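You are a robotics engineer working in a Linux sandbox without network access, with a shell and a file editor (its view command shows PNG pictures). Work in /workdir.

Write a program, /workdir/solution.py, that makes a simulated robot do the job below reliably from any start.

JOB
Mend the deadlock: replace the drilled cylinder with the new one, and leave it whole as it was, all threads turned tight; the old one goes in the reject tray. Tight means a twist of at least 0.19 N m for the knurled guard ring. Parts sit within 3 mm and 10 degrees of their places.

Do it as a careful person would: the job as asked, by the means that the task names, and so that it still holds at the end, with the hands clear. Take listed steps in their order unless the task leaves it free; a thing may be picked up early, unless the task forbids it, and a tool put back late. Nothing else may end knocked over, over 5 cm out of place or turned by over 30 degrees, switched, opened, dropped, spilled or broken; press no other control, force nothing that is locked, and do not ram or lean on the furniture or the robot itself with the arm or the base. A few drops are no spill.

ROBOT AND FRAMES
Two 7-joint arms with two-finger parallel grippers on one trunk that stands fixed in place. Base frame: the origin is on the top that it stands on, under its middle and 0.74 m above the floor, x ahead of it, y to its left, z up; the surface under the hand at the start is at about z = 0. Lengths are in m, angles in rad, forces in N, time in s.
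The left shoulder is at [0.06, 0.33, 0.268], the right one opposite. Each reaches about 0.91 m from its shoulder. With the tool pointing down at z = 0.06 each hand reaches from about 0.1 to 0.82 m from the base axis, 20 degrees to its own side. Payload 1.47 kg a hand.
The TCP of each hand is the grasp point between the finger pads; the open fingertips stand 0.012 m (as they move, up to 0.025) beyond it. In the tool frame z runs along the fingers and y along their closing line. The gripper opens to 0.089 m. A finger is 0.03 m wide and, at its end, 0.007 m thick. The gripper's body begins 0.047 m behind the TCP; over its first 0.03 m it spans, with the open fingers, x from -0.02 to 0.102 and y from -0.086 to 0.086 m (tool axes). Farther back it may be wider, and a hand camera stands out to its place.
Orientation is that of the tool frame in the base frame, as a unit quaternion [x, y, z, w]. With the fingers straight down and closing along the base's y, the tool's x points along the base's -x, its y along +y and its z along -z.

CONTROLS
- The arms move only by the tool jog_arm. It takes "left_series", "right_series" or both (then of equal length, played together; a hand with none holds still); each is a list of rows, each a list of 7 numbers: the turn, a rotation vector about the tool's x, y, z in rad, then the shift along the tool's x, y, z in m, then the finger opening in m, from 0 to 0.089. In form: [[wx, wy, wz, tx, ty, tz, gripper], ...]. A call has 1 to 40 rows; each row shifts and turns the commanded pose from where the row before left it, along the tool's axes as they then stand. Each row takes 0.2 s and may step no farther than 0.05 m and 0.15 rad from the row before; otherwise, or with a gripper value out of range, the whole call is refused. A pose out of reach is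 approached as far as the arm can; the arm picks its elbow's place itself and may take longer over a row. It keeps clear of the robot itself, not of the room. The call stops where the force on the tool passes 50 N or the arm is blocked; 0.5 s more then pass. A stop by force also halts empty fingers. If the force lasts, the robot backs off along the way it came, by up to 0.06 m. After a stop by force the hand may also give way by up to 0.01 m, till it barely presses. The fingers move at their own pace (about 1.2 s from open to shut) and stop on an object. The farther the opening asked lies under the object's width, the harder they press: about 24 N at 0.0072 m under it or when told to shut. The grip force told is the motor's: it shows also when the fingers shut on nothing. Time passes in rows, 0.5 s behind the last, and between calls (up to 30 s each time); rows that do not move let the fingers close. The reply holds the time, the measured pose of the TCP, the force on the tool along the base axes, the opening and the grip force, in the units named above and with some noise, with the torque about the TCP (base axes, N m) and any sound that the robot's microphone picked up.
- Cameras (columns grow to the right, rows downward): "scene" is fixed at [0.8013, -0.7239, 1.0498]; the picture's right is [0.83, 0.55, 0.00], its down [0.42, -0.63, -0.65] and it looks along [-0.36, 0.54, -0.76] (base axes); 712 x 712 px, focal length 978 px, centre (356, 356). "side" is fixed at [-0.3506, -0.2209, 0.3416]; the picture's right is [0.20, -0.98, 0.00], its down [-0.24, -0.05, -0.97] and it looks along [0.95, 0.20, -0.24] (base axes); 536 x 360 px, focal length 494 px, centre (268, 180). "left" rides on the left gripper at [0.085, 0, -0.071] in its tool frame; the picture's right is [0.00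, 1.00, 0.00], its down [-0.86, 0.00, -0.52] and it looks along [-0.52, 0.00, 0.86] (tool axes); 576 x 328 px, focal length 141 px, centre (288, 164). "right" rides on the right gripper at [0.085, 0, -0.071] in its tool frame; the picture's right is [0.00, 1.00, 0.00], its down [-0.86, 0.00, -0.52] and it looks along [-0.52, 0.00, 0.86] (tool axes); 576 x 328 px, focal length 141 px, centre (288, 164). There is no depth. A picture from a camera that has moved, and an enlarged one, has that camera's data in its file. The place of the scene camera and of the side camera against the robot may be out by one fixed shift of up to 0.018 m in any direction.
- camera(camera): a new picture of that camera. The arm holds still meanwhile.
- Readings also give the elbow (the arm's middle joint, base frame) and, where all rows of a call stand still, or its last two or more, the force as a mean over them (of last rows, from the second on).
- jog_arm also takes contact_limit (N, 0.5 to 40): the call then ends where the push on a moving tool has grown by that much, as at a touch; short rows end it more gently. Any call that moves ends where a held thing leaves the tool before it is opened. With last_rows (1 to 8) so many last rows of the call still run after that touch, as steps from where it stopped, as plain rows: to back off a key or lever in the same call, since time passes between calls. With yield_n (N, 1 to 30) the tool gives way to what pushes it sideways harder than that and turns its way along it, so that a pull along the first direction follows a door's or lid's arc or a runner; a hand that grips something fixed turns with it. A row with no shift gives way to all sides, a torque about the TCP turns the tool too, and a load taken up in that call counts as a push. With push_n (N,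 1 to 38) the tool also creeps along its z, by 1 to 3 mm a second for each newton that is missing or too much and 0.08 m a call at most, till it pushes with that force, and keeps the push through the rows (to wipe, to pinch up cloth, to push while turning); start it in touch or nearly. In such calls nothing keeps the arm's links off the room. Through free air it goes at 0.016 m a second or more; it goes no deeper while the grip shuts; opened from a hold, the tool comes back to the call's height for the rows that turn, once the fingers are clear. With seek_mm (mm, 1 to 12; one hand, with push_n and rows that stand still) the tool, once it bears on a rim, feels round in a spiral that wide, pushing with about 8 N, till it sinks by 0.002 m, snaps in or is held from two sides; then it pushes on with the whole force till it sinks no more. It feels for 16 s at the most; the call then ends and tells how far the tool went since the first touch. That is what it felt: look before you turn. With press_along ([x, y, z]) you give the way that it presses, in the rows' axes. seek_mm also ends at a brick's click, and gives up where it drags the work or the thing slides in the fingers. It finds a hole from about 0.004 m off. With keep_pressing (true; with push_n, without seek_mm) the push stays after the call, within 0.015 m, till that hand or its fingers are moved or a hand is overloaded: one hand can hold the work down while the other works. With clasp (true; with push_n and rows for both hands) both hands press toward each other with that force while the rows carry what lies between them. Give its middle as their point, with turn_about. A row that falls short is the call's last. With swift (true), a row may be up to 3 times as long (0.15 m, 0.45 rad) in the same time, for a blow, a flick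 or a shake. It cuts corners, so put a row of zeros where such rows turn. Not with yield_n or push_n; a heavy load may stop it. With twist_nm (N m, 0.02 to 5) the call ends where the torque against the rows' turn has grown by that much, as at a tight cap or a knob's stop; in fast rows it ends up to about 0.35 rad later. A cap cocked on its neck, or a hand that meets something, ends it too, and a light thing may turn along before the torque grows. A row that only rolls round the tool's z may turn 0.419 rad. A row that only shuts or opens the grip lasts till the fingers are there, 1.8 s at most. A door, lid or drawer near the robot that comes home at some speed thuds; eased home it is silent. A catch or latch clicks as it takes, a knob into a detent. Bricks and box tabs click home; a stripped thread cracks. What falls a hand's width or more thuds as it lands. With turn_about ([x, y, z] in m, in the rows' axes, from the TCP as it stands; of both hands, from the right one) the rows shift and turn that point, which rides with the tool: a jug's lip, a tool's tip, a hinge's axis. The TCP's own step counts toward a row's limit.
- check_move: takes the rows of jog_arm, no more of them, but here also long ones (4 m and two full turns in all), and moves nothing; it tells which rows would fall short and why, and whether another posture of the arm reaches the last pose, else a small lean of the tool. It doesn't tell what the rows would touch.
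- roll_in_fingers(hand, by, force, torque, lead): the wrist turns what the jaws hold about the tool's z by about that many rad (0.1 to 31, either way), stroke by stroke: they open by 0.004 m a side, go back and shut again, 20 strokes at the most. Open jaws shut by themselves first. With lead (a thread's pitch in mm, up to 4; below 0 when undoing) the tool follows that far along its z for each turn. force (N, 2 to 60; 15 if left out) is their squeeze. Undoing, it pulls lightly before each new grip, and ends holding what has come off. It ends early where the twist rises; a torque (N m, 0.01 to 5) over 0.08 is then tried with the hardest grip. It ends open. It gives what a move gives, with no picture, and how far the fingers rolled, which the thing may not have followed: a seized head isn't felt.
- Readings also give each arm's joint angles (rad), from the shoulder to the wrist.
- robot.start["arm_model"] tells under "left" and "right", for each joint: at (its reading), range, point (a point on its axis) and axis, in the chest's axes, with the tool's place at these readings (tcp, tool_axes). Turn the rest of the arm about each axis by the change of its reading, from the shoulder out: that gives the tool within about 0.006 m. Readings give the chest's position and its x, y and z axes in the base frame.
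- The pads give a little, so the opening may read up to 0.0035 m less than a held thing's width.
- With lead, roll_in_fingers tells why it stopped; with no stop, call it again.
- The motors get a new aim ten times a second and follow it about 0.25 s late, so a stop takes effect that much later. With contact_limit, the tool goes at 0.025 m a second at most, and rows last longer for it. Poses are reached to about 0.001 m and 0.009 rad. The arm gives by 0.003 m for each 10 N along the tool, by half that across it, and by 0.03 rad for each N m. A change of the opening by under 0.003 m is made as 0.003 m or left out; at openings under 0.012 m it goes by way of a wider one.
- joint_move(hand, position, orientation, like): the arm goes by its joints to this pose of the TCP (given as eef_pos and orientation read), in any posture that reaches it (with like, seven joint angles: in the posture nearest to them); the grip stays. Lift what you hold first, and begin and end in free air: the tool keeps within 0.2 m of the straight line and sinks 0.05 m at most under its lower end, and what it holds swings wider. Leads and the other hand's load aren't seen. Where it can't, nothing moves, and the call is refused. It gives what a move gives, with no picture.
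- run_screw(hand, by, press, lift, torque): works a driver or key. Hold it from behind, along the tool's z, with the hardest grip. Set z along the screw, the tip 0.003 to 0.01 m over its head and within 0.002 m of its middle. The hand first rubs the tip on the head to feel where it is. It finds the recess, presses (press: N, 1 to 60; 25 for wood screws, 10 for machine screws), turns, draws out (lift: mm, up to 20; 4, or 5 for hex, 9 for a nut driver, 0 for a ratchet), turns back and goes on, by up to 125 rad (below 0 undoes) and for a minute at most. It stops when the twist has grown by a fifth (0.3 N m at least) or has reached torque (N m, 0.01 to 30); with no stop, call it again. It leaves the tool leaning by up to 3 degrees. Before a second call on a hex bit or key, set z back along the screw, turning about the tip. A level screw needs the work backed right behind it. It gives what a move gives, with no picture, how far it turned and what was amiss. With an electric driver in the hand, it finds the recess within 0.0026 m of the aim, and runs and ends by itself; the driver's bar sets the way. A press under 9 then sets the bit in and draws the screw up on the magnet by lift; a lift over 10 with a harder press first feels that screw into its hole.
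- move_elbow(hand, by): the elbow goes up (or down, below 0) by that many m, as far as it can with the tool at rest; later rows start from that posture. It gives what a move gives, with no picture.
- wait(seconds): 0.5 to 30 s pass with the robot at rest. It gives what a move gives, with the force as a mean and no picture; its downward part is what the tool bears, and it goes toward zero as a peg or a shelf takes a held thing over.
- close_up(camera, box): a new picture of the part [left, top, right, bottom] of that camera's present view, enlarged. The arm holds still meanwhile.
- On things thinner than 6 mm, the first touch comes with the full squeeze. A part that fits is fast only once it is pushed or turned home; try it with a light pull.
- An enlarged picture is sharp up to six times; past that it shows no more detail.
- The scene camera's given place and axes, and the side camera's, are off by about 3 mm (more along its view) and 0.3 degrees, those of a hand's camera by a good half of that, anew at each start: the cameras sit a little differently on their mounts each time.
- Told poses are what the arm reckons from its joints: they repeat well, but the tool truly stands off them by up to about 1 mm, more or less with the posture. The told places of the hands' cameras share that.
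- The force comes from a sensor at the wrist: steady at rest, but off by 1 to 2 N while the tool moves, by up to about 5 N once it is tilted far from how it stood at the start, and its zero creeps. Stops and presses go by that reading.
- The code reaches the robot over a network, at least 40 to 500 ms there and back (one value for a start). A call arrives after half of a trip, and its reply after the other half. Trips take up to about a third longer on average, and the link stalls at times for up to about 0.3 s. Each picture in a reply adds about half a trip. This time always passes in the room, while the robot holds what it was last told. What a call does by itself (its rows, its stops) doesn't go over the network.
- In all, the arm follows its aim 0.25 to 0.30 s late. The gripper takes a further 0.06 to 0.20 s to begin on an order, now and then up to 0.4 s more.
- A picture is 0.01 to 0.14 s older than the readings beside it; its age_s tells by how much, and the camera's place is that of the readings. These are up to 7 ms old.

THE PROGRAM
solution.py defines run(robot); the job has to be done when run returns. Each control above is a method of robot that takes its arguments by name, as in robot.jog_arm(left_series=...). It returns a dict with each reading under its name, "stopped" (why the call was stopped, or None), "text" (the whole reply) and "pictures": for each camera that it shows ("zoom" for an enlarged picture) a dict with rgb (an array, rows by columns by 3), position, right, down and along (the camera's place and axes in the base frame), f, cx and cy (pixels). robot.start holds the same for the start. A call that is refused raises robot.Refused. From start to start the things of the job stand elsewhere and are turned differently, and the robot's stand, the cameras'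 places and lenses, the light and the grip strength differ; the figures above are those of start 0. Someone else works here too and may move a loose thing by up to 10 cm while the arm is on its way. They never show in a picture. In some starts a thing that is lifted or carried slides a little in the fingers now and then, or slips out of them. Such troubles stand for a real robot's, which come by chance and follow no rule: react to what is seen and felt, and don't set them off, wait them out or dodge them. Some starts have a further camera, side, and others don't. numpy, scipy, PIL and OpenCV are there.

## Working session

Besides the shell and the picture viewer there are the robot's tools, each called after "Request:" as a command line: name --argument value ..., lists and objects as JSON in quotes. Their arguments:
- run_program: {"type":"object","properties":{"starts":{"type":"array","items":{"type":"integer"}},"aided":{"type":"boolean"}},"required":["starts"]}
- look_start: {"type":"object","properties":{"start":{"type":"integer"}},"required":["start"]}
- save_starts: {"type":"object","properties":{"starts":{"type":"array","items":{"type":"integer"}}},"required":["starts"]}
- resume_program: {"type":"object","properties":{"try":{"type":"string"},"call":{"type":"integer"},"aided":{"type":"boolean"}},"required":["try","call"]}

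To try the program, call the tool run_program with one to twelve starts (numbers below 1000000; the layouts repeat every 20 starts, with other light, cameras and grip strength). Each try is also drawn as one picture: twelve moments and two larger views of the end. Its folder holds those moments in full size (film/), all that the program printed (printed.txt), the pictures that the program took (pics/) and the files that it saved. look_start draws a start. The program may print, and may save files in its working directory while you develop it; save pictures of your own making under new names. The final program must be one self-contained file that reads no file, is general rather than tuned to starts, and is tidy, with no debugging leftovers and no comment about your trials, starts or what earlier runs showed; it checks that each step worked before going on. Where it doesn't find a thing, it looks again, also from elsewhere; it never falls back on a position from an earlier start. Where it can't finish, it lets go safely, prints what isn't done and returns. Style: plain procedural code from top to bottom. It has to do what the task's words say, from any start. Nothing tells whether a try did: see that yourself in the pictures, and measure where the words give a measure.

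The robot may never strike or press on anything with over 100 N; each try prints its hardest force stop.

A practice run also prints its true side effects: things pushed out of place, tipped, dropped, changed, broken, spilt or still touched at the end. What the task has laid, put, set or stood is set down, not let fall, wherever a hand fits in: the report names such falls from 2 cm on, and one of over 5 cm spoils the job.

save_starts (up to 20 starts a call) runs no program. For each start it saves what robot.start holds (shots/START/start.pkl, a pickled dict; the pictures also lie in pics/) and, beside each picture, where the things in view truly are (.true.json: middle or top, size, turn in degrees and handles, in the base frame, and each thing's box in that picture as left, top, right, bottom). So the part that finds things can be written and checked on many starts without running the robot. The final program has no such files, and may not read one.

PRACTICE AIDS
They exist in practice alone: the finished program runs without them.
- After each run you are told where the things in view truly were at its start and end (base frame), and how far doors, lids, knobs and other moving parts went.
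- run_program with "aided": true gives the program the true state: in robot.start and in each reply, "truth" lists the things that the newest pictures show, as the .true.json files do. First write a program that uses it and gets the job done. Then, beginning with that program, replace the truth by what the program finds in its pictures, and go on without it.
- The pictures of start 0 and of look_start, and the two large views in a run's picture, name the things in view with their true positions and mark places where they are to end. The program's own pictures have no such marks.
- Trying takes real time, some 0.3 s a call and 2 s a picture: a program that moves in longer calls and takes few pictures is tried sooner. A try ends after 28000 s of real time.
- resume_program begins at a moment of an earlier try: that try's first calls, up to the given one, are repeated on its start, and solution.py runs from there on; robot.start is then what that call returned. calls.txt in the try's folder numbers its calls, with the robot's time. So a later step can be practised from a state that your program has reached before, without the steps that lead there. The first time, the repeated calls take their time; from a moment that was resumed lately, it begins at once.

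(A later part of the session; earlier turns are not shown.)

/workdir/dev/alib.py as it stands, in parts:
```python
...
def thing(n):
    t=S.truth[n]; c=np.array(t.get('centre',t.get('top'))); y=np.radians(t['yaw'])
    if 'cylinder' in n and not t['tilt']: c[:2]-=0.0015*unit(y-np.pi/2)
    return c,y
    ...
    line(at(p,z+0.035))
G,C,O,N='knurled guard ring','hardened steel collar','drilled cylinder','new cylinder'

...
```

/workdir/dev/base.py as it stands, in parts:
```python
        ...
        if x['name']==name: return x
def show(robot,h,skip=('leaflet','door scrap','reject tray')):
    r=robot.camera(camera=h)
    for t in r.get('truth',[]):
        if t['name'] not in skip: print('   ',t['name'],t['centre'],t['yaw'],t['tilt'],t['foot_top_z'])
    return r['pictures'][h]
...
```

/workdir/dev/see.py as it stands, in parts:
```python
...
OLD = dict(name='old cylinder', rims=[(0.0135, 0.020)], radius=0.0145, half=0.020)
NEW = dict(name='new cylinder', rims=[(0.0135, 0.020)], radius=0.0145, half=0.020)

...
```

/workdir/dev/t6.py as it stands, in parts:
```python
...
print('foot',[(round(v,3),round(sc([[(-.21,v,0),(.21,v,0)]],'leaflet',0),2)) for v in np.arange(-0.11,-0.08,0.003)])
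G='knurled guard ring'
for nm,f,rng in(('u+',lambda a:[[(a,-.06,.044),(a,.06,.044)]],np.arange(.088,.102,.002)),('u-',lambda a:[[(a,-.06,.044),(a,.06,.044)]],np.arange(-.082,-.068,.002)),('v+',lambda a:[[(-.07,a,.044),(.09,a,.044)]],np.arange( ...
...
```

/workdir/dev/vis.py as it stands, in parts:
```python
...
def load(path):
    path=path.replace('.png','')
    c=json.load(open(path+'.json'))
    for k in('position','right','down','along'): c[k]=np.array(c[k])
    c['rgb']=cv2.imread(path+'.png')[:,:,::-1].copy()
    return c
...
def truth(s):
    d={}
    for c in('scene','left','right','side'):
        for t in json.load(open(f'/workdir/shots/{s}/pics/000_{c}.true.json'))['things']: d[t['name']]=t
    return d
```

View /workdir/pics/m.png

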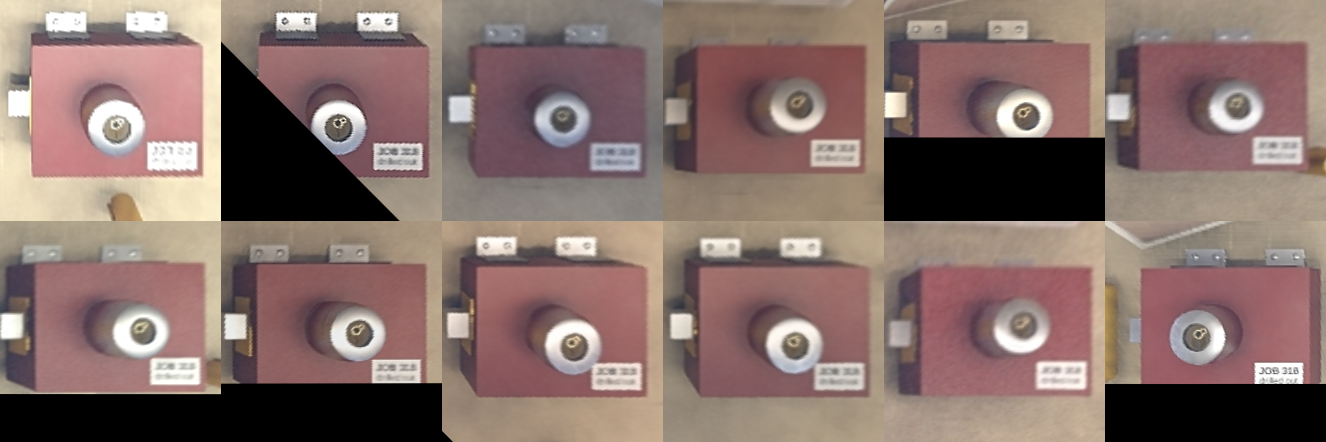

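```bash
mkdir -p /workdir/src && cd /workdir && cat > src/a_see.py <<'E'
"""Mend the deadlock: guard ring and collar off, drilled cylinder into the tray, new one in, all back and tight.

A pose is six numbers: a place and a direction. The direction is the axis of a round part, or the long
side of a flat thing. Things are found by matching their outlines to the edges in the hand camera's pictures.
"""
import itertools
from types import SimpleNamespace

import cv2
import numpy as np
from scipy.spatial.transform import Rotation

UP = np.array([0.0, 0.0, 1.0])
SHOULDERS = {'left': np.array([0.06, 0.33, 0.0]), 'right': np.array([0.06, -0.33, 0.0])}
CASE_TOP, BOSS_TOP, TRAY_FLOOR = 0.044, 0.053, 0.004
HOVER = 0.115  # height of the empty hand between things
WRIST_RANGE = 2.4  # either way from the camera standing on the far side of the hand
LEAN_RANGE = (-0.6, 0.95)  # camera low, camera high

# Round parts. face, back: rims (radius, height over the middle) seen at each end. seat: height of the middle
# in the lock. depth: from the grasp point to the middle. tips: how far the shut fingers reach past that point.
RING = SimpleNamespace(name='guard ring', radius=0.028, half=0.0147, seat=0.059, depth=0.0105, tips=0.0216,
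                       face=[(0.013, 0.0147), (0.025, 0.0135)], back=[(0.023, 0.0147), (0.028, 0.0147)])
COLLAR = SimpleNamespace(name='collar', radius=0.020, half=0.0075, seat=0.0605, depth=0.0185, tips=0.0236,
                         face=[(0.016, 0.0075), (0.0189, 0.0075)], back=[(0.016, 0.0075), (0.0189, 0.0075)])
OLD = SimpleNamespace(name='drilled cylinder', radius=0.0145, half=0.020, seat=0.0504, depth=0.030, tips=0.0247,
                      face=[(0.0137, 0.020)], back=[(0.0137, 0.020)])
NEW = SimpleNamespace(**{**vars(OLD), 'name': 'new cylinder'})
PARTS = (RING, COLLAR, OLD, NEW)

S = SimpleNamespace()  # the robot, its last reply and what is known of the bench


class Setback(Exception):
    """A step went wrong in a way that another look and another try may mend."""


class Unfinished(Exception):
    """The job cannot be carried on."""


# ---------------------------------------------------------------- geometry

def unit(angle):
    return np.stack([np.cos(angle), np.sin(angle), 0 * angle], -1)


def bearing(vector):
    return np.arctan2(vector[..., 1], vector[..., 0])


def wrap(angle):
    return (angle + np.pi) % (2 * np.pi) - np.pi


def normal(vector):
    return vector / np.linalg.norm(vector, axis=-1, keepdims=True)


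def apart(a, b):
    return np.linalg.norm(a[..., :2] - b[..., :2], axis=-1)


def at(point, height):
    return np.array([point[0], point[1], height])


def local(pose, points):
    """Points in the frame of a flat thing: along its long side, across it and up."""
    return (points[..., :3] - pose[:3]) @ np.stack([pose[3:], np.cross(UP, pose[3:]), UP], 1)


def disc(middle, radius, step):
    ticks = np.arange(-int(radius / step), int(radius / step) + 1) * step
    shifts = np.stack(np.meshgrid(ticks, ticks, [0.0]), -1).reshape(-1, 3)
    return middle[:3] + shifts[np.linalg.norm(shifts, axis=1) <= radius]


def poses_of(places, directions):
    places, directions = np.reshape(places, (-1, 3)), np.reshape(directions, (-1, 3))
    return np.hstack([np.repeat(places, len(directions), 0), np.tile(directions, (len(places), 1))])


def rectangle(u0, u1, v0, v1, z):
    return [(u0, v0, z), (u1, v0, z), (u1, v1, z), (u0, v1, z), (u0, v0, z)]


def circle(u, v, z, radius):
    return np.array([u, v, z]) + radius * unit(np.linspace(0, 2 * np.pi, 17))


def drawing(name, spacing, *lines):
    """A flat thing, as points with the pieces of line that they stand for."""
    points, pieces = [], []
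    for line in lines:
        for a, b in zip(np.array(line)[:-1], np.array(line)[1:]):
            count = int(np.ceil(np.linalg.norm(b - a) / spacing))
            points += [a + (b - a) * (k + 0.5) / count for k in range(count)]
            pieces += [(b - a) / count] * count
    return SimpleNamespace(name=name, points=np.array(points), pieces=np.array(pieces))


# The case is drawn about its boss, whose notch points to its right; the keyed face is drawn the same way round.
CASE = drawing('lock', 0.015, rectangle(-0.075, 0.095, -0.065, 0.065, CASE_TOP),
               rectangle(0.039, 0.087, -0.056, -0.030, CASE_TOP), circle(0, 0, 0.0725, 0.0255), circle(0, 0, 0.0737, 0.013))
TRAY = drawing('reject tray', 0.012, rectangle(-0.065, 0.065, -0.055, 0.055, 0.03), rectangle(-0.062, 0.062, -0.052, 0.052, 0.03))
LEAFLET = drawing('leaflet', 0.02, [(-0.21, 0.149, 0.265), (-0.21, 0, 0), (0.21, 0, 0), (0.21, 0.149, 0.265)])
KEYWAY = np.array([(0.0002, -0.0012, 0), (-0.0005, -0.0042, 0), (0.0007, -0.0068, 0), (0.0001, -0.0098, 0)])
KEY_FACE = drawing('keyway', 0.001, KEYWAY - [0.0005, 0, 0], KEYWAY + [0.0005, 0, 0], circle(0, -0.004, 0, 0.0066))


# ---------------------------------------------------------------- matching outlines to pictures

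def project(view, points):
    d = points - view.position
    scale = view.f / np.maximum(d @ view.along, 1e-3)
    return np.stack([view.cx + scale * (d @ view.right), view.cy + scale * (d @ view.down)], -1) - 0.5


def sample(image, pixels):
    """The image at these pixels, and zero outside it."""
    flat = np.clip(pixels, -9, 9999).reshape(-1, 2).astype(np.float32)
    rows = np.resize(flat, (len(flat) // 1000 + 1, 1000, 2))
    found = cv2.remap(image, rows, None, cv2.INTER_LINEAR).reshape((-1,) + image.shape[2:])
    return found[:len(flat)].reshape(pixels.shape[:-1] + image.shape[2:])


def make_view(picture):
    """A picture with its camera, its colours as logarithms, and its thinned edges as doubled-angle vectors."""
    view = SimpleNamespace(**{key: np.array(picture[key], float) for key in ('position', 'right', 'down', 'along', 'f', 'cx', 'cy')})
    view.colour = cv2.GaussianBlur(np.log(np.asarray(picture['rgb'], np.float32) + 20), (0, 0), 1.1)
    gx, gy = cv2.Sobel(view.colour, -1, 1, 0), cv2.Sobel(view.colour, -1, 0, 1)
    doubled = np.dstack([(gx * gx - gy * gy).sum(2), 2 * (gx * gy).sum(2)])
    power = np.linalg.norm(doubled, axis=2)
    across = unit(bearing(doubled) / 2)[..., :2]
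    grid = np.indices(power.shape)[::-1].transpose(1, 2, 0)
    crest = (power >= sample(power, grid + across)) & (power > sample(power, grid - across))
    view.edges = (doubled * (crest / (power + 0.03 + 8 * np.median(power)))[..., None]).astype(np.float32)
    view.widened = {}
    return view


def widened_edges(view, pixels):
    level = round(2 * np.log2(max(pixels, 1.0)))
    if level not in view.widened:
        sigma = 2 ** (level / 2)
        wide = cv2.GaussianBlur(view.edges, (0, 0), sigma) * (2.5 * sigma)
        view.widened[level] = wide / np.maximum(np.linalg.norm(wide, axis=2, keepdims=True), 1)
    return view.widened[level]


def outline(thing, poses, eye):
    """Points on the edges of a thing in each pose as seen from the eye, and the piece of edge at each."""
    middle, axis = poses[:, None, :3], normal(poses[:, None, 3:])
    if thing not in PARTS:
        axes = np.concatenate([axis, np.cross(UP, axis), UP + 0 * axis], 1)
        return middle + thing.points @ axes, thing.pieces @ axes
    rise = ((eye - middle) * axis).sum(-1, keepdims=True)
    front = eye - middle - rise * axis
    graze = np.arccos(np.minimum(thing.radius / np.linalg.norm(front, axis=-1, keepdims=True), 1))
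    front, axis = normal(front), axis * np.sign(rise)
    side = np.cross(axis, front)
    whole = np.linspace(0, 2 * np.pi, 28, endpoint=False)[None, :, None]
    arcs = [(np.where(rise > 0, face[0], back[0]), np.where(rise > 0, face[1], back[1]), whole)
            for face, back in zip(thing.face, thing.back)]
    arcs.append((thing.radius, 0.0008 - thing.half, graze * np.linspace(-0.9, 0.9, 10)[:, None]))
    points, pieces = [], []
    for radius, height, angle in arcs:
        points.append(middle + height * axis + radius * (np.cos(angle) * front + np.sin(angle) * side))
        pieces.append(radius * (angle[:, 1:2] - angle[:, :1]) * (np.cos(angle) * side - np.sin(angle) * front))
    heights = thing.half * np.linspace(-0.8, 0.6, 6)[:, None]
    for sign in (-1, 1):
        points.append(middle + heights * axis + thing.radius * (np.cos(graze) * front + sign * np.sin(graze) * side))
        pieces.append(0.28 * thing.half * axis + 0 * heights)
    return np.concatenate(points, 1), np.concatenate(pieces, 1)


def match(thing, poses, views, slack):
    """For each pose, the share of the outline that has an edge of the same direction within the slack."""
    total = 0
    for view in views:
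        points, pieces = outline(thing, poses, view.position)
        pixels = project(view, points)
        dx, dy = np.moveaxis(project(view, points + 0.01 * pieces) - pixels, -1, 0)
        length = np.hypot(dx, dy) + 1e-9
        distance = np.linalg.norm(poses[:, :3].mean(0) - view.position)
        edge = sample(widened_edges(view, slack * view.f / distance), pixels)
        agreement = (edge[..., 0] * (dy * dy - dx * dx) - edge[..., 1] * 2 * dx * dy) / length ** 2
        weight = np.linalg.norm(pieces, axis=-1)
        total = total + (np.maximum(agreement, 0) * weight).sum(1) / weight.sum(1)
    return total / len(views)


def refine(thing, pose, views, freedom, step, slack):
    """Climbs from a pose to the best match nearby; freedom(pose) lists the ways in which it may change."""
    while step > slack / 3:
        for _ in range(6):
            ways = np.array(freedom(pose))
            trials = pose + step * np.array(list(itertools.product((0, -1, 1), repeat=len(ways)))) @ ways
            scores = match(thing, trials, views, max(step, slack))
            best = np.argmax(scores)
            pose = np.r_[trials[best, :3], normal(trials[best, 3:])]
            if best == 0:
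                break
        step /= 1.6
    return pose, scores[best]


def fit(thing, poses, views, freedom, step, slack, tries=4):
    """The best pose and its score, refined from the most promising of the given poses, which lie a step apart."""
    if not len(poses):
        return None, 0.0
    scores = np.concatenate([match(thing, poses[k:k + 2000], views, step) for k in range(0, len(poses), 2000)])
    results = []
    while len(results) < tries and scores.max() >= 0:
        best = poses[np.argmax(scores)]
        results.append(refine(thing, best, views, freedom, max(0.7 * step, slack), slack))
        scores[(np.linalg.norm(poses[:, :3] - best[:3], axis=1) < 2.1 * step) & (poses[:, 3:] @ best[3:] > 0.8)] = -1
    return max(results, key=lambda result: result[1])


def shift(direction):
    return np.r_[direction, 0, 0, 0]


def sliding(pose):
    return [shift([1, 0, 0]), shift([0, 1, 0])]


def turning(size):
    """Freedom of a flat thing of about this size."""
    return lambda pose: sliding(pose) + [np.r_[0, 0, 0, np.cross(UP, pose[3:]) / size]]


def standing(view):
    """Freedom of an upright part whose height is in doubt, as seen in one view."""
    return lambda pose: sliding(pose) + [shift(2 * normal(pose[:3] - view.position))]


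def tumbling(pose):
    first = normal(np.cross(pose[3:], np.eye(3)[np.argmin(np.abs(pose[3:]))]))
    return sliding(pose) + [shift(UP), np.r_[0, 0, 0, 60 * first], np.r_[0, 0, 0, 60 * np.cross(pose[3:], first)]]


def yellowness(views, points):
    """How much yellower than the bench these points look, on average over the views that show them."""
    colours = np.array([sample(view.colour, project(view, points)) for view in views])
    shown = colours.min(-1) > 2.9
    return ((colours[..., 1] - colours[..., 2] - S.bench_tint) * shown).sum(0) / np.maximum(shown.sum(0), 1)


def red_patches(views):
    """Places where the views agree on a crimson patch of the case's size, the likeliest first."""
    step = 0.005
    grid = np.stack(np.meshgrid(np.arange(-0.1, 0.85, step), np.arange(-0.8, 0.8, step), [CASE_TOP]), -1)[:, :, 0]
    votes = 0
    for view in views:
        red, green, blue = np.moveaxis(view.colour, 2, 0)
        purple = red + blue - 2 * green
        crimson = np.clip((purple - np.median(purple) - 0.28) / 0.2, 0, 1) * (red - green > 0.25) * (red > blue)
        flat = sample(crimson.astype(np.float32), project(view, grid))
        votes = votes + np.maximum(cv2.GaussianBlur(flat, (0, 0), 0.04 / step) - cv2.GaussianBlur(flat, (0, 0), 0.12 / step), 0)
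    places = []
    while votes.max() > 0.15:
        places.append(at(grid[np.unravel_index(np.argmax(votes), votes.shape)], 0))
        votes[apart(grid, places[-1]) < 0.15] = 0
    return places
E
cat > dev/t7.py <<'E'
import sys,time; sys.path[:0]=['/workdir/dev','/workdir/src']
import vis,pickle
from a_see import *
np.set_printoptions(precision=1,suppress=True)
for s in range(40):
    d=vis.truth(s); st=pickle.load(open(f'shots/{s}/start.pkl','rb'))
    V={k:make_view(p) for k,p in st['pictures'].items()}
    L=np.array(d['knurled guard ring']['centre']); y=np.radians(d['knurled guard ring']['yaw']); out=[]
    for ks in(('left','right','scene','side'),('left','right','scene'),('left','right'),('scene',)):
        t=time.time(); pl=red_patches([V[k] for k in ks]); out.append('%3d(%d)'%(apart(pl[0],L)*1000,len(pl)) if pl else '  none')
    H=[V['left'],V['right']]; pl=red_patches(list(V.values()))[0]
    t=time.time(); c,sc=fit(CASE,poses_of(disc(pl,0.05,0.006),unit(np.arange(0,6.28,0.1))),H,turning(0.08),0.006,0.001); t1=time.time()-t
    e=' case %.1f %.1f s%.2f %.1fs'%(apart(c,L)*1000,np.degrees(wrap(bearing(c[3:])-y)),sc,t1)
    c=np.r_[at(L,0),unit(y)]
    t=time.time(); lf=d['leaflet']; ly=np.radians(lf['yaw']); P=at(lf['centre'],0)-0.094*unit(ly+np.pi/2)
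    f,sc=fit(LEAFLET,poses_of(disc(c[:3]+0.17*unit(y+np.pi/2),0.2,0.012),unit(y+np.arange(-0.6,0.61,0.06))),H,turning(0.2),0.012,0.002)
    e+=' leaf %s %.1f s%.2f %.1fs'%(local(np.r_[P,unit(ly)],f)[:2]*1000,np.degrees(wrap(bearing(f[3:])-ly)),sc,time.time()-t)
    g=disc(c,0.25,0.01); col=np.concatenate([sample(v.colour,project(v,g)) for v in H]); col=col[col.min(1)>2.9]; S.bench_tint=np.percentile(col[:,1]-col[:,2],65)
    N=np.array(d['new cylinder']['centre']); T=at(d['door scrap']['top'],0.01) if 'door scrap' in d else N
    e+=' tint %.2f new %s tray %.2f'%(S.bench_tint,[round(float(yellowness([v],N[None])[0]),2) for v in H],yellowness(H,T[None])[0])
    print(s,*out,e)
E
python dev/t7.py
```

```text
0  31(2)  32(2)  38(1)  40(1)  case 2.2 0.1 s0.70 0.6s leaf [ 1.5 -0.2] -0.3 s0.53 0.5s tint 0.15 new [0.19, 0.27] tray 0.56
1  39(2)  49(2)  47(1)  53(1)  case 1.2 0.6 s0.50 0.5s leaf [ 1.4 -1.4] 0.5 s0.53 0.5s tint 0.12 new [0.04, 0.15] tray 0.00
2  57(2)  46(1)  46(1)   none  case 2.5 -0.2 s0.64 0.5s leaf [-1.2 -1.6] 0.5 s0.50 0.5s tint 0.08 new [0.27, 0.19] tray 0.00
3  49(2)  57(2)  50(1)  68(1)  case 2.7 -0.3 s0.67 0.6s leaf [-1.2 -2.3] -1.1 s0.67 0.5s tint 0.12 new [0.26, 0.13] tray 0.51
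4  64(2)  53(2)  46(1)  59(1)  case 2.7 -0.2 s0.64 0.5s leaf [ 1.5 -1.2] -0.8 s0.64 0.5s tint 0.09 new [0.0, 0.28] tray 0.46
5  61(3)  47(2)  33(1)  58(2)  case 3.8 -0.4 s0.60 0.6s leaf [ 1.5 -2.7] -0.3 s0.52 0.4s tint 0.15 new [0.13, 0.31] tray 0.00
6  36(3)  45(3)  30(1)  51(1)  case 2.1 0.1 s0.56 0.5s leaf [4.4 5.6] 0.6 s0.52 0.4s tint 0.15 new [0.17, 0.14] tray 0.46
7  61(2)  39(2)  35(2)  47(1)  case 3.8 -0.2 s0.58 0.5s leaf [-3.  -0.2] -0.8 s0.50 0.4s tint 0.04 new [0.23, 0.16] tray 0.45
8  53(2)  26(2)  34(2)  38(1)  case 0.5 -0.2 s0.75 0.5s leaf [-0.3 -0.4] 0.7 s0.55 0.4s tint 0.08 new [0.27, 0.29] tray 0.68
9  55(2)  59(2)  34(1)  76(1)  case 4.0 0.1 s0.62 0.5s leaf [ 0.6 -0.7] -0.2 s0.52 0.4s tint 0.12 new [0.2, 0.13] tray 0.43
10  61(2)  47(1)  42(1)  55(1)  case 0.2 -0.3 s0.42 0.5s leaf [ 0.9 -1.6] 0.2 s0.68 0.4s tint 0.15 new [0.15, 0.0] tray 0.45
11  47(2)  36(2)  42(1)  50(1)  case 2.0 -0.3 s0.67 0.5s leaf [-0.3 -1.3] 0.1 s0.67 0.5s tint 0.12 new [0.21, 0.0] tray 0.50
12  58(2)  46(1)  46(1)  51(1)  case 19.3 179.8 s0.24 0.5s leaf [-0.5 -1.9] 0.1 s0.69 0.4s tint 0.12 new [0.0, 0.0] tray 0.38
13  55(2)  40(2)  57(1)  45(1)  case 1.7 0.0 s0.35 0.5s leaf [-1.2 -1.4] -0.4 s0.68 0.4s tint 0.08 new [0.0, 0.0] tray 0.44
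14  49(2)  61(2)  86(1)  43(1)  case 0.7 -0.5 s0.19 0.5s leaf [ 0.8 -1.4] -0.1 s0.62 0.4s tint 0.12 new [0.0, 0.0] tray 0.35
15  32(1)  28(1)  46(1)  45(1)  case 3.3 -0.4 s0.40 0.5s leaf [-1.1  0.1] 0.7 s0.62 0.4s tint 0.11 new [0.19, 0.0] tray 0.37
16  63(2)  53(2)  50(1)  56(1)  case 14.2 -0.1 s0.38 0.5s leaf [-2.3 -2.7] 0.4 s0.60 0.4s tint 0.11 new [0.22, 0.13] tray 0.00
17  35(2)  39(1)  46(1)  45(1)  case 3.8 -0.4 s0.38 0.6s leaf [2.1 1. ] 0.6 s0.61 0.5s tint 0.14 new [0.13, 0.0] tray 0.36
18  69(2)  58(2)  42(1)  69(1)  case 1.6 -0.3 s0.57 0.5s leaf [ 0.3 -1.4] -0.0 s0.73 0.5s tint 0.06 new [0.2, 0.2] tray 0.48
19  50(2)  35(2)  42(1)  55(1)  case 2.8 0.6 s0.46 0.7s leaf [-0.3  0.2] 0.1 s0.65 0.5s tint 0.14 new [0.0, 0.0] tray 0.49
20  32(2)  38(2)  36(1)  57(1)  case 1.0 0.5 s0.68 0.7s leaf [-1.5  5.6] -0.2 s0.52 0.6s tint 0.12 new [0.2, 0.25] tray 0.56
21  33(2)  49(1)  47(1)  60(1)  case 0.3 0.4 s0.59 0.7s leaf [2.5 6. ] 0.7 s0.48 0.6s tint 0.16 new [0.2, 0.15] tray 0.43
22  65(2)  30(2)  54(1)  28(1)  case 2.4 -0.2 s0.52 0.6s leaf [ 0.1 -0.6] -0.2 s0.60 0.5s tint 0.07 new [0.3, 0.17] tray 0.00
23  46(2)  50(2)  50(1)  60(1)  case 0.8 0.1 s0.42 0.5s leaf [ 0.6 -7.6] -0.3 s0.41 0.5s tint 0.10 new [0.27, 0.2] tray 0.65
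24  63(3)  29(3)  34(1)  67(1)  case 1.1 -0.3 s0.74 0.7s leaf [ 1.7 -0.9] -0.2 s0.70 0.6s tint 0.14 new [0.13, 0.34] tray 0.47
25  56(3)  45(2)  36(1)  54(1)  case 0.5 -0.1 s0.73 0.7s leaf [-1.1 -2.6] -0.4 s0.53 0.6s tint 0.11 new [0.28, 0.34] tray 0.00
26  40(2)  34(2)  30(1)  44(1)  case 0.6 0.6 s0.60 0.7s leaf [-1.2  5.4] 0.3 s0.58 0.6s tint 0.13 new [0.23, 0.12] tray 0.49
27  59(3)  52(2)  50(1)  55(1)  case 2.3 -0.3 s0.48 0.8s leaf [ 1.6 -1.8] -0.7 s0.51 0.7s tint 0.09 new [0.16, 0.18] tray 0.46
28  34(2)  40(2)  57(2)  50(1)  case 1.5 -0.0 s0.75 0.8s leaf [ 0.5 -0.7] -0.1 s0.70 0.7s tint 0.07 new [0.23, 0.36] tray 0.00
29  41(2)  46(2)  38(1)  56(2)  case 2.0 0.0 s0.70 0.7s leaf [-3.   1.1] -0.7 s0.57 0.7s tint 0.15 new [0.24, 0.16] tray 0.40
30  43(1)  46(1)  46(1)  46(1)  case 0.5 -0.1 s0.37 0.6s leaf [ 1.3 -2.5] 0.3 s0.74 0.5s tint 0.11 new [0.0, 0.0] tray 0.38
31  32(2)  32(2)  42(1)  60(1)  case 1.8 -0.0 s0.50 0.6s leaf [ 2.2 -2.7] -0.2 s0.58 0.5s tint 0.09 new [0.18, 0.0] tray 0.45
32  30(2)  62(2)  51(1)  67(1)  case 2.6 0.3 s0.53 0.6s leaf [2.  1.4] 0.7 s0.68 0.5s tint 0.06 new [0.0, 0.0] tray 0.41
33  49(2)  46(1)  50(1)  50(1)  case 5.3 0.7 s0.26 0.6s leaf [0.8 0.1] 0.6 s0.57 0.5s tint 0.08 new [0.0, 0.0] tray 0.41
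34  70(2)  55(1)   none  55(1)  case 20.9 177.6 s0.09 0.6s leaf [ 2.2 -3.5] -0.3 s0.54 0.5s tint 0.12 new [0.0, 0.0] tray 0.00
35  57(1)  57(1)  56(1)  55(1)  case 0.6 0.0 s0.28 0.5s leaf [ 0.3 -2.4] -0.3 s0.59 0.5s tint 0.12 new [0.0, 0.0] tray 0.38
36  57(2)  36(2)  59(1)  46(1)  case 2.6 -0.3 s0.52 0.5s leaf [8.1 4.2] 0.9 s0.55 0.5s tint 0.10 new [0.24, 0.09] tray 0.00
37  30(2)  30(2)  40(1)  65(1)  case 2.5 0.0 s0.67 0.5s leaf [1.3 0.2] 0.1 s0.61 0.5s tint 0.11 new [0.15, 0.16] tray 0.49
38  60(2)  46(2)  39(1)  49(1)  case 19.9 -179.5 s0.31 0.5s leaf [-0.6 -1.9] 0.8 s0.72 0.5s tint 0.11 new [0.22, 0.22] tray 0.50
39  26(1)  30(1)  38(1)  35(1)  case 0.6 0.3 s0.49 0.5s leaf [ 0.1 -1.6] 0.4 s0.74 0.4s tint 0.12 new [0.0, 0.0] tray 0.47
```

```bash
cd /workdir && python - <<'E'
import re
s=open('src/a_see.py').read()
s=s.replace("cv2.GaussianBlur(flat, (0, 0), 0.04 / step) - cv2.GaussianBlur(flat, (0, 0), 0.12 / step)","cv2.GaussianBlur(flat, (0, 0), 0.06 / step) - cv2.GaussianBlur(flat, (0, 0), 0.14 / step)").replace("votes.max() > 0.15","votes.max() > 0.08")
s=s.replace('''def yellowness(views, points):
    """How much yellower than the bench these points look, on average over the views that show them."""
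    colours = np.array([sample(view.colour, project(view, points)) for view in views])
    shown = colours.min(-1) > 2.9
    return ((colours[..., 1] - colours[..., 2] - S.bench_tint) * shown).sum(0) / np.maximum(shown.sum(0), 1)
''','''def yellowness(views, points):
    """How yellow these points look, on average over the views that show them."""
    red, green, blue = np.moveaxis(np.array([sample(view.colour, project(view, points)) for view in views]), -1, 0)
    shown = blue > 2.9
    return (np.minimum(red - blue, 2.5 * (green - blue)) * shown).sum(0) / np.maximum(shown.sum(0), 1)
''')
open('src/a_see.py','w').write(s)
E
cat > dev/t7.py <<'E'
import sys,time; sys.path[:0]=['/workdir/dev','/workdir/src']
import vis,pickle
from a_see import *
np.set_printoptions(precision=2,suppress=True)
for s in range(0,40):
    d=vis.truth(s); st=pickle.load(open(f'shots/{s}/start.pkl','rb'))
    V={k:make_view(p) for k,p in st['pictures'].items()}
    L=np.array(d['knurled guard ring']['centre']); y=np.radians(d['knurled guard ring']['yaw']); out=[]
    for ks in(('left','right','scene','side'),('left','right','scene')):
        t=time.time(); pl=red_patches([V[k] for k in ks]); out.append('%3d(%d)'%(apart(pl[0],L)*1000,len(pl)) if pl else '  none')
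    N=np.array(d['new cylinder']['centre'])
    H=[V[k] for k in('left','right') if any(t['name']=='new cylinder' for t in vis.json.load(open(f'shots/{s}/pics/000_{k}.true.json'))['things'])]
    e=''
    if H:
        g=disc(at(L,0),0.25,0.01); yl=yellowness(H,g); tint=np.median(yl[yl!=0])
        g=disc(at(L,0.02),0.33,0.004); yl=yellowness(H,g)-tint; g=g[yl>0.12]
        t=time.time(); p,sc=fit(NEW,poses_of(g,UP),H,sliding,0.004,0.001,8)
        p2,sc2=fit(NEW,poses_of(g[apart(g,N)>0.03],UP),H,sliding,0.004,0.001,8)
        e='%d tint %.2f yel %.2f n %d err %.0f s %.2f | second %.2f at %s'%(len(H),tint,yellowness(H,N[None])[0]-tint,len(g),apart(p,N)*1000,sc,sc2,local(np.r_[at(L,0),unit(y)],p2)[:2])
    print(s,*out,e)
E
python dev/t7.py
```

```text
0  11(2)   4(1) 2 tint 0.21 yel 0.33 n 1093 err 2 s 0.59 | second 0.27 at [-0.15 -0.04]
1   8(2)  21(1) 2 tint 0.20 yel 0.23 n 283 err 2 s 0.54 | second 0.21 at [-0.15  0.04]
2  42(2)  21(1) 2 tint 0.10 yel 0.40 n 450 err 2 s 0.68 | second 0.26 at [0.1  0.23]
3  14(2)  39(2) 2 tint 0.18 yel 0.31 n 893 err 2 s 0.61 | second 0.12 at [-0.17 -0.04]
4  38(2)  20(1) 2 tint 0.15 yel 0.40 n 1163 err 3 s 0.31 | second 0.17 at [-0.15  0.04]
5  41(3)  13(1) 2 tint 0.22 yel 0.37 n 319 err 2 s 0.56 | second 0.22 at [-0.15  0.03]
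6   4(3)  20(2) 2 tint 0.24 yel 0.29 n 800 err 2 s 0.59 | second 0.21 at [-0.13  0.02]
7  22(1)  12(1) 2 tint 0.06 yel 0.32 n 999 err 3 s 0.55 | second 0.26 at [-0.15  0.04]
8  23(2)   6(1) 2 tint 0.09 yel 0.43 n 1141 err 2 s 0.68 | second 0.23 at [-0.15  0.04]
9  38(2)  34(2) 2 tint 0.18 yel 0.30 n 993 err 2 s 0.53 | second 0.23 at [-0.15  0.04]
10  41(3)  21(1) 2 tint 0.25 yel 0.30 n 1135 err 2 s 0.35 | second 0.19 at [-0.24  0.04]
11  15(2)  11(1) 2 tint 0.20 yel 0.40 n 1224 err 4 s 0.38 | second 0.26 at [-0.25  0.03]
12  43(2)  31(1) 2 tint 0.19 yel -0.19 n 685 err 367 s 0.27 | second 0.27 at [-0.15  0.04]
13  20(1)   7(1) 2 tint 0.06 yel -0.06 n 1193 err 441 s 0.27 | second 0.27 at [-0.24  0.04]
14  20(1)  25(1) 2 tint 0.17 yel -0.17 n 548 err 454 s 0.15 | second 0.15 at [-0.26  0.04]
15  11(1)  11(1) 2 tint 0.17 yel 0.30 n 1085 err 5 s 0.28 | second 0.21 at [-0.24  0.04]
16  45(3)  21(1) 2 tint 0.17 yel 0.26 n 236 err 2 s 0.60 | second 0.23 at [-0.15  0.04]
17  20(2)  21(1) 2 tint 0.19 yel 0.28 n 1089 err 331 s 0.25 | second 0.25 at [-0.16  0.04]
18  53(3)  28(1) 2 tint 0.02 yel 0.33 n 1280 err 2 s 0.61 | second 0.26 at [ 0.18 -0.01]
19  20(3)   7(2) 2 tint 0.24 yel -0.24 n 1111 err 225 s 0.28 | second 0.28 at [-0.15  0.03]
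20  14(3)  25(1) 2 tint 0.20 yel 0.35 n 1133 err 1 s 0.58 | second 0.27 at [-0.15  0.03]
21  13(2)  28(1) 2 tint 0.27 yel 0.27 n 915 err 2 s 0.62 | second 0.22 at [-0.13  0.03]
22  24(1)   7(1) 2 tint 0.07 yel 0.39 n 915 err 3 s 0.55 | second 0.26 at [-0.15  0.04]
23  17(2)  35(2) 2 tint 0.13 yel 0.39 n 911 err 3 s 0.57 | second 0.57 at [0.18 0.03]
24  37(4)  13(2) 2 tint 0.23 yel 0.36 n 1119 err 1 s 0.59 | second 0.23 at [-0.15  0.04]
25  31(3)   7(1) 2 tint 0.16 yel 0.45 n 540 err 1 s 0.54 | second 0.26 at [-0.15  0.04]
26  20(2)   3(1) 2 tint 0.20 yel 0.32 n 845 err 3 s 0.54 | second 0.23 at [-0.15  0.04]
27  42(4)  25(1) 2 tint 0.13 yel 0.33 n 917 err 3 s 0.57 | second 0.15 at [ 0.2  -0.06]
28  12(1)  13(1) 2 tint 0.10 yel 0.45 n 466 err 3 s 0.63 | second 0.27 at [ 0.22 -0.11]
29   9(2)  13(1) 2 tint 0.22 yel 0.31 n 987 err 4 s 0.53 | second 0.22 at [-0.15  0.04]
30  35(1)  40(1) 2 tint 0.20 yel -0.20 n 789 err 402 s 0.25 | second 0.25 at [-0.25  0.04]
31  15(2)  15(1) 2 tint 0.17 yel 0.36 n 1180 err 4 s 0.36 | second 0.24 at [-0.27  0.03]
32  10(1)  28(1) 2 tint 0.05 yel -0.05 n 1162 err 446 s 0.27 | second 0.27 at [-0.26 -0.03]
33  24(2)  35(1) 2 tint 0.09 yel -0.09 n 993 err 355 s 0.27 | second 0.27 at [-0.15  0.04]
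34  64(2)  35(1) 2 tint 0.22 yel -0.22 n 236 err 446 s 0.15 | second 0.15 at [-0.25  0.04]
35  42(1)  42(1) 2 tint 0.20 yel -0.20 n 677 err 301 s 0.25 | second 0.25 at [-0.15  0.04]
36  35(2)   9(1) 2 tint 0.15 yel 0.24 n 259 err 2 s 0.51 | second 0.21 at [-0.14  0.04]
37   5(2)   4(2) 2 tint 0.18 yel 0.23 n 1118 err 2 s 0.60 | second 0.25 at [-0.24  0.04]
38  40(3)  15(1) 2 tint 0.12 yel 0.33 n 1242 err 1 s 0.56 | second 0.26 at [-0.15  0.04]
39   4(2)  15(1) 2 tint 0.17 yel -0.17 n 1085 err 232 s 0.28 | second 0.28 at [-0.16  0.04]
```

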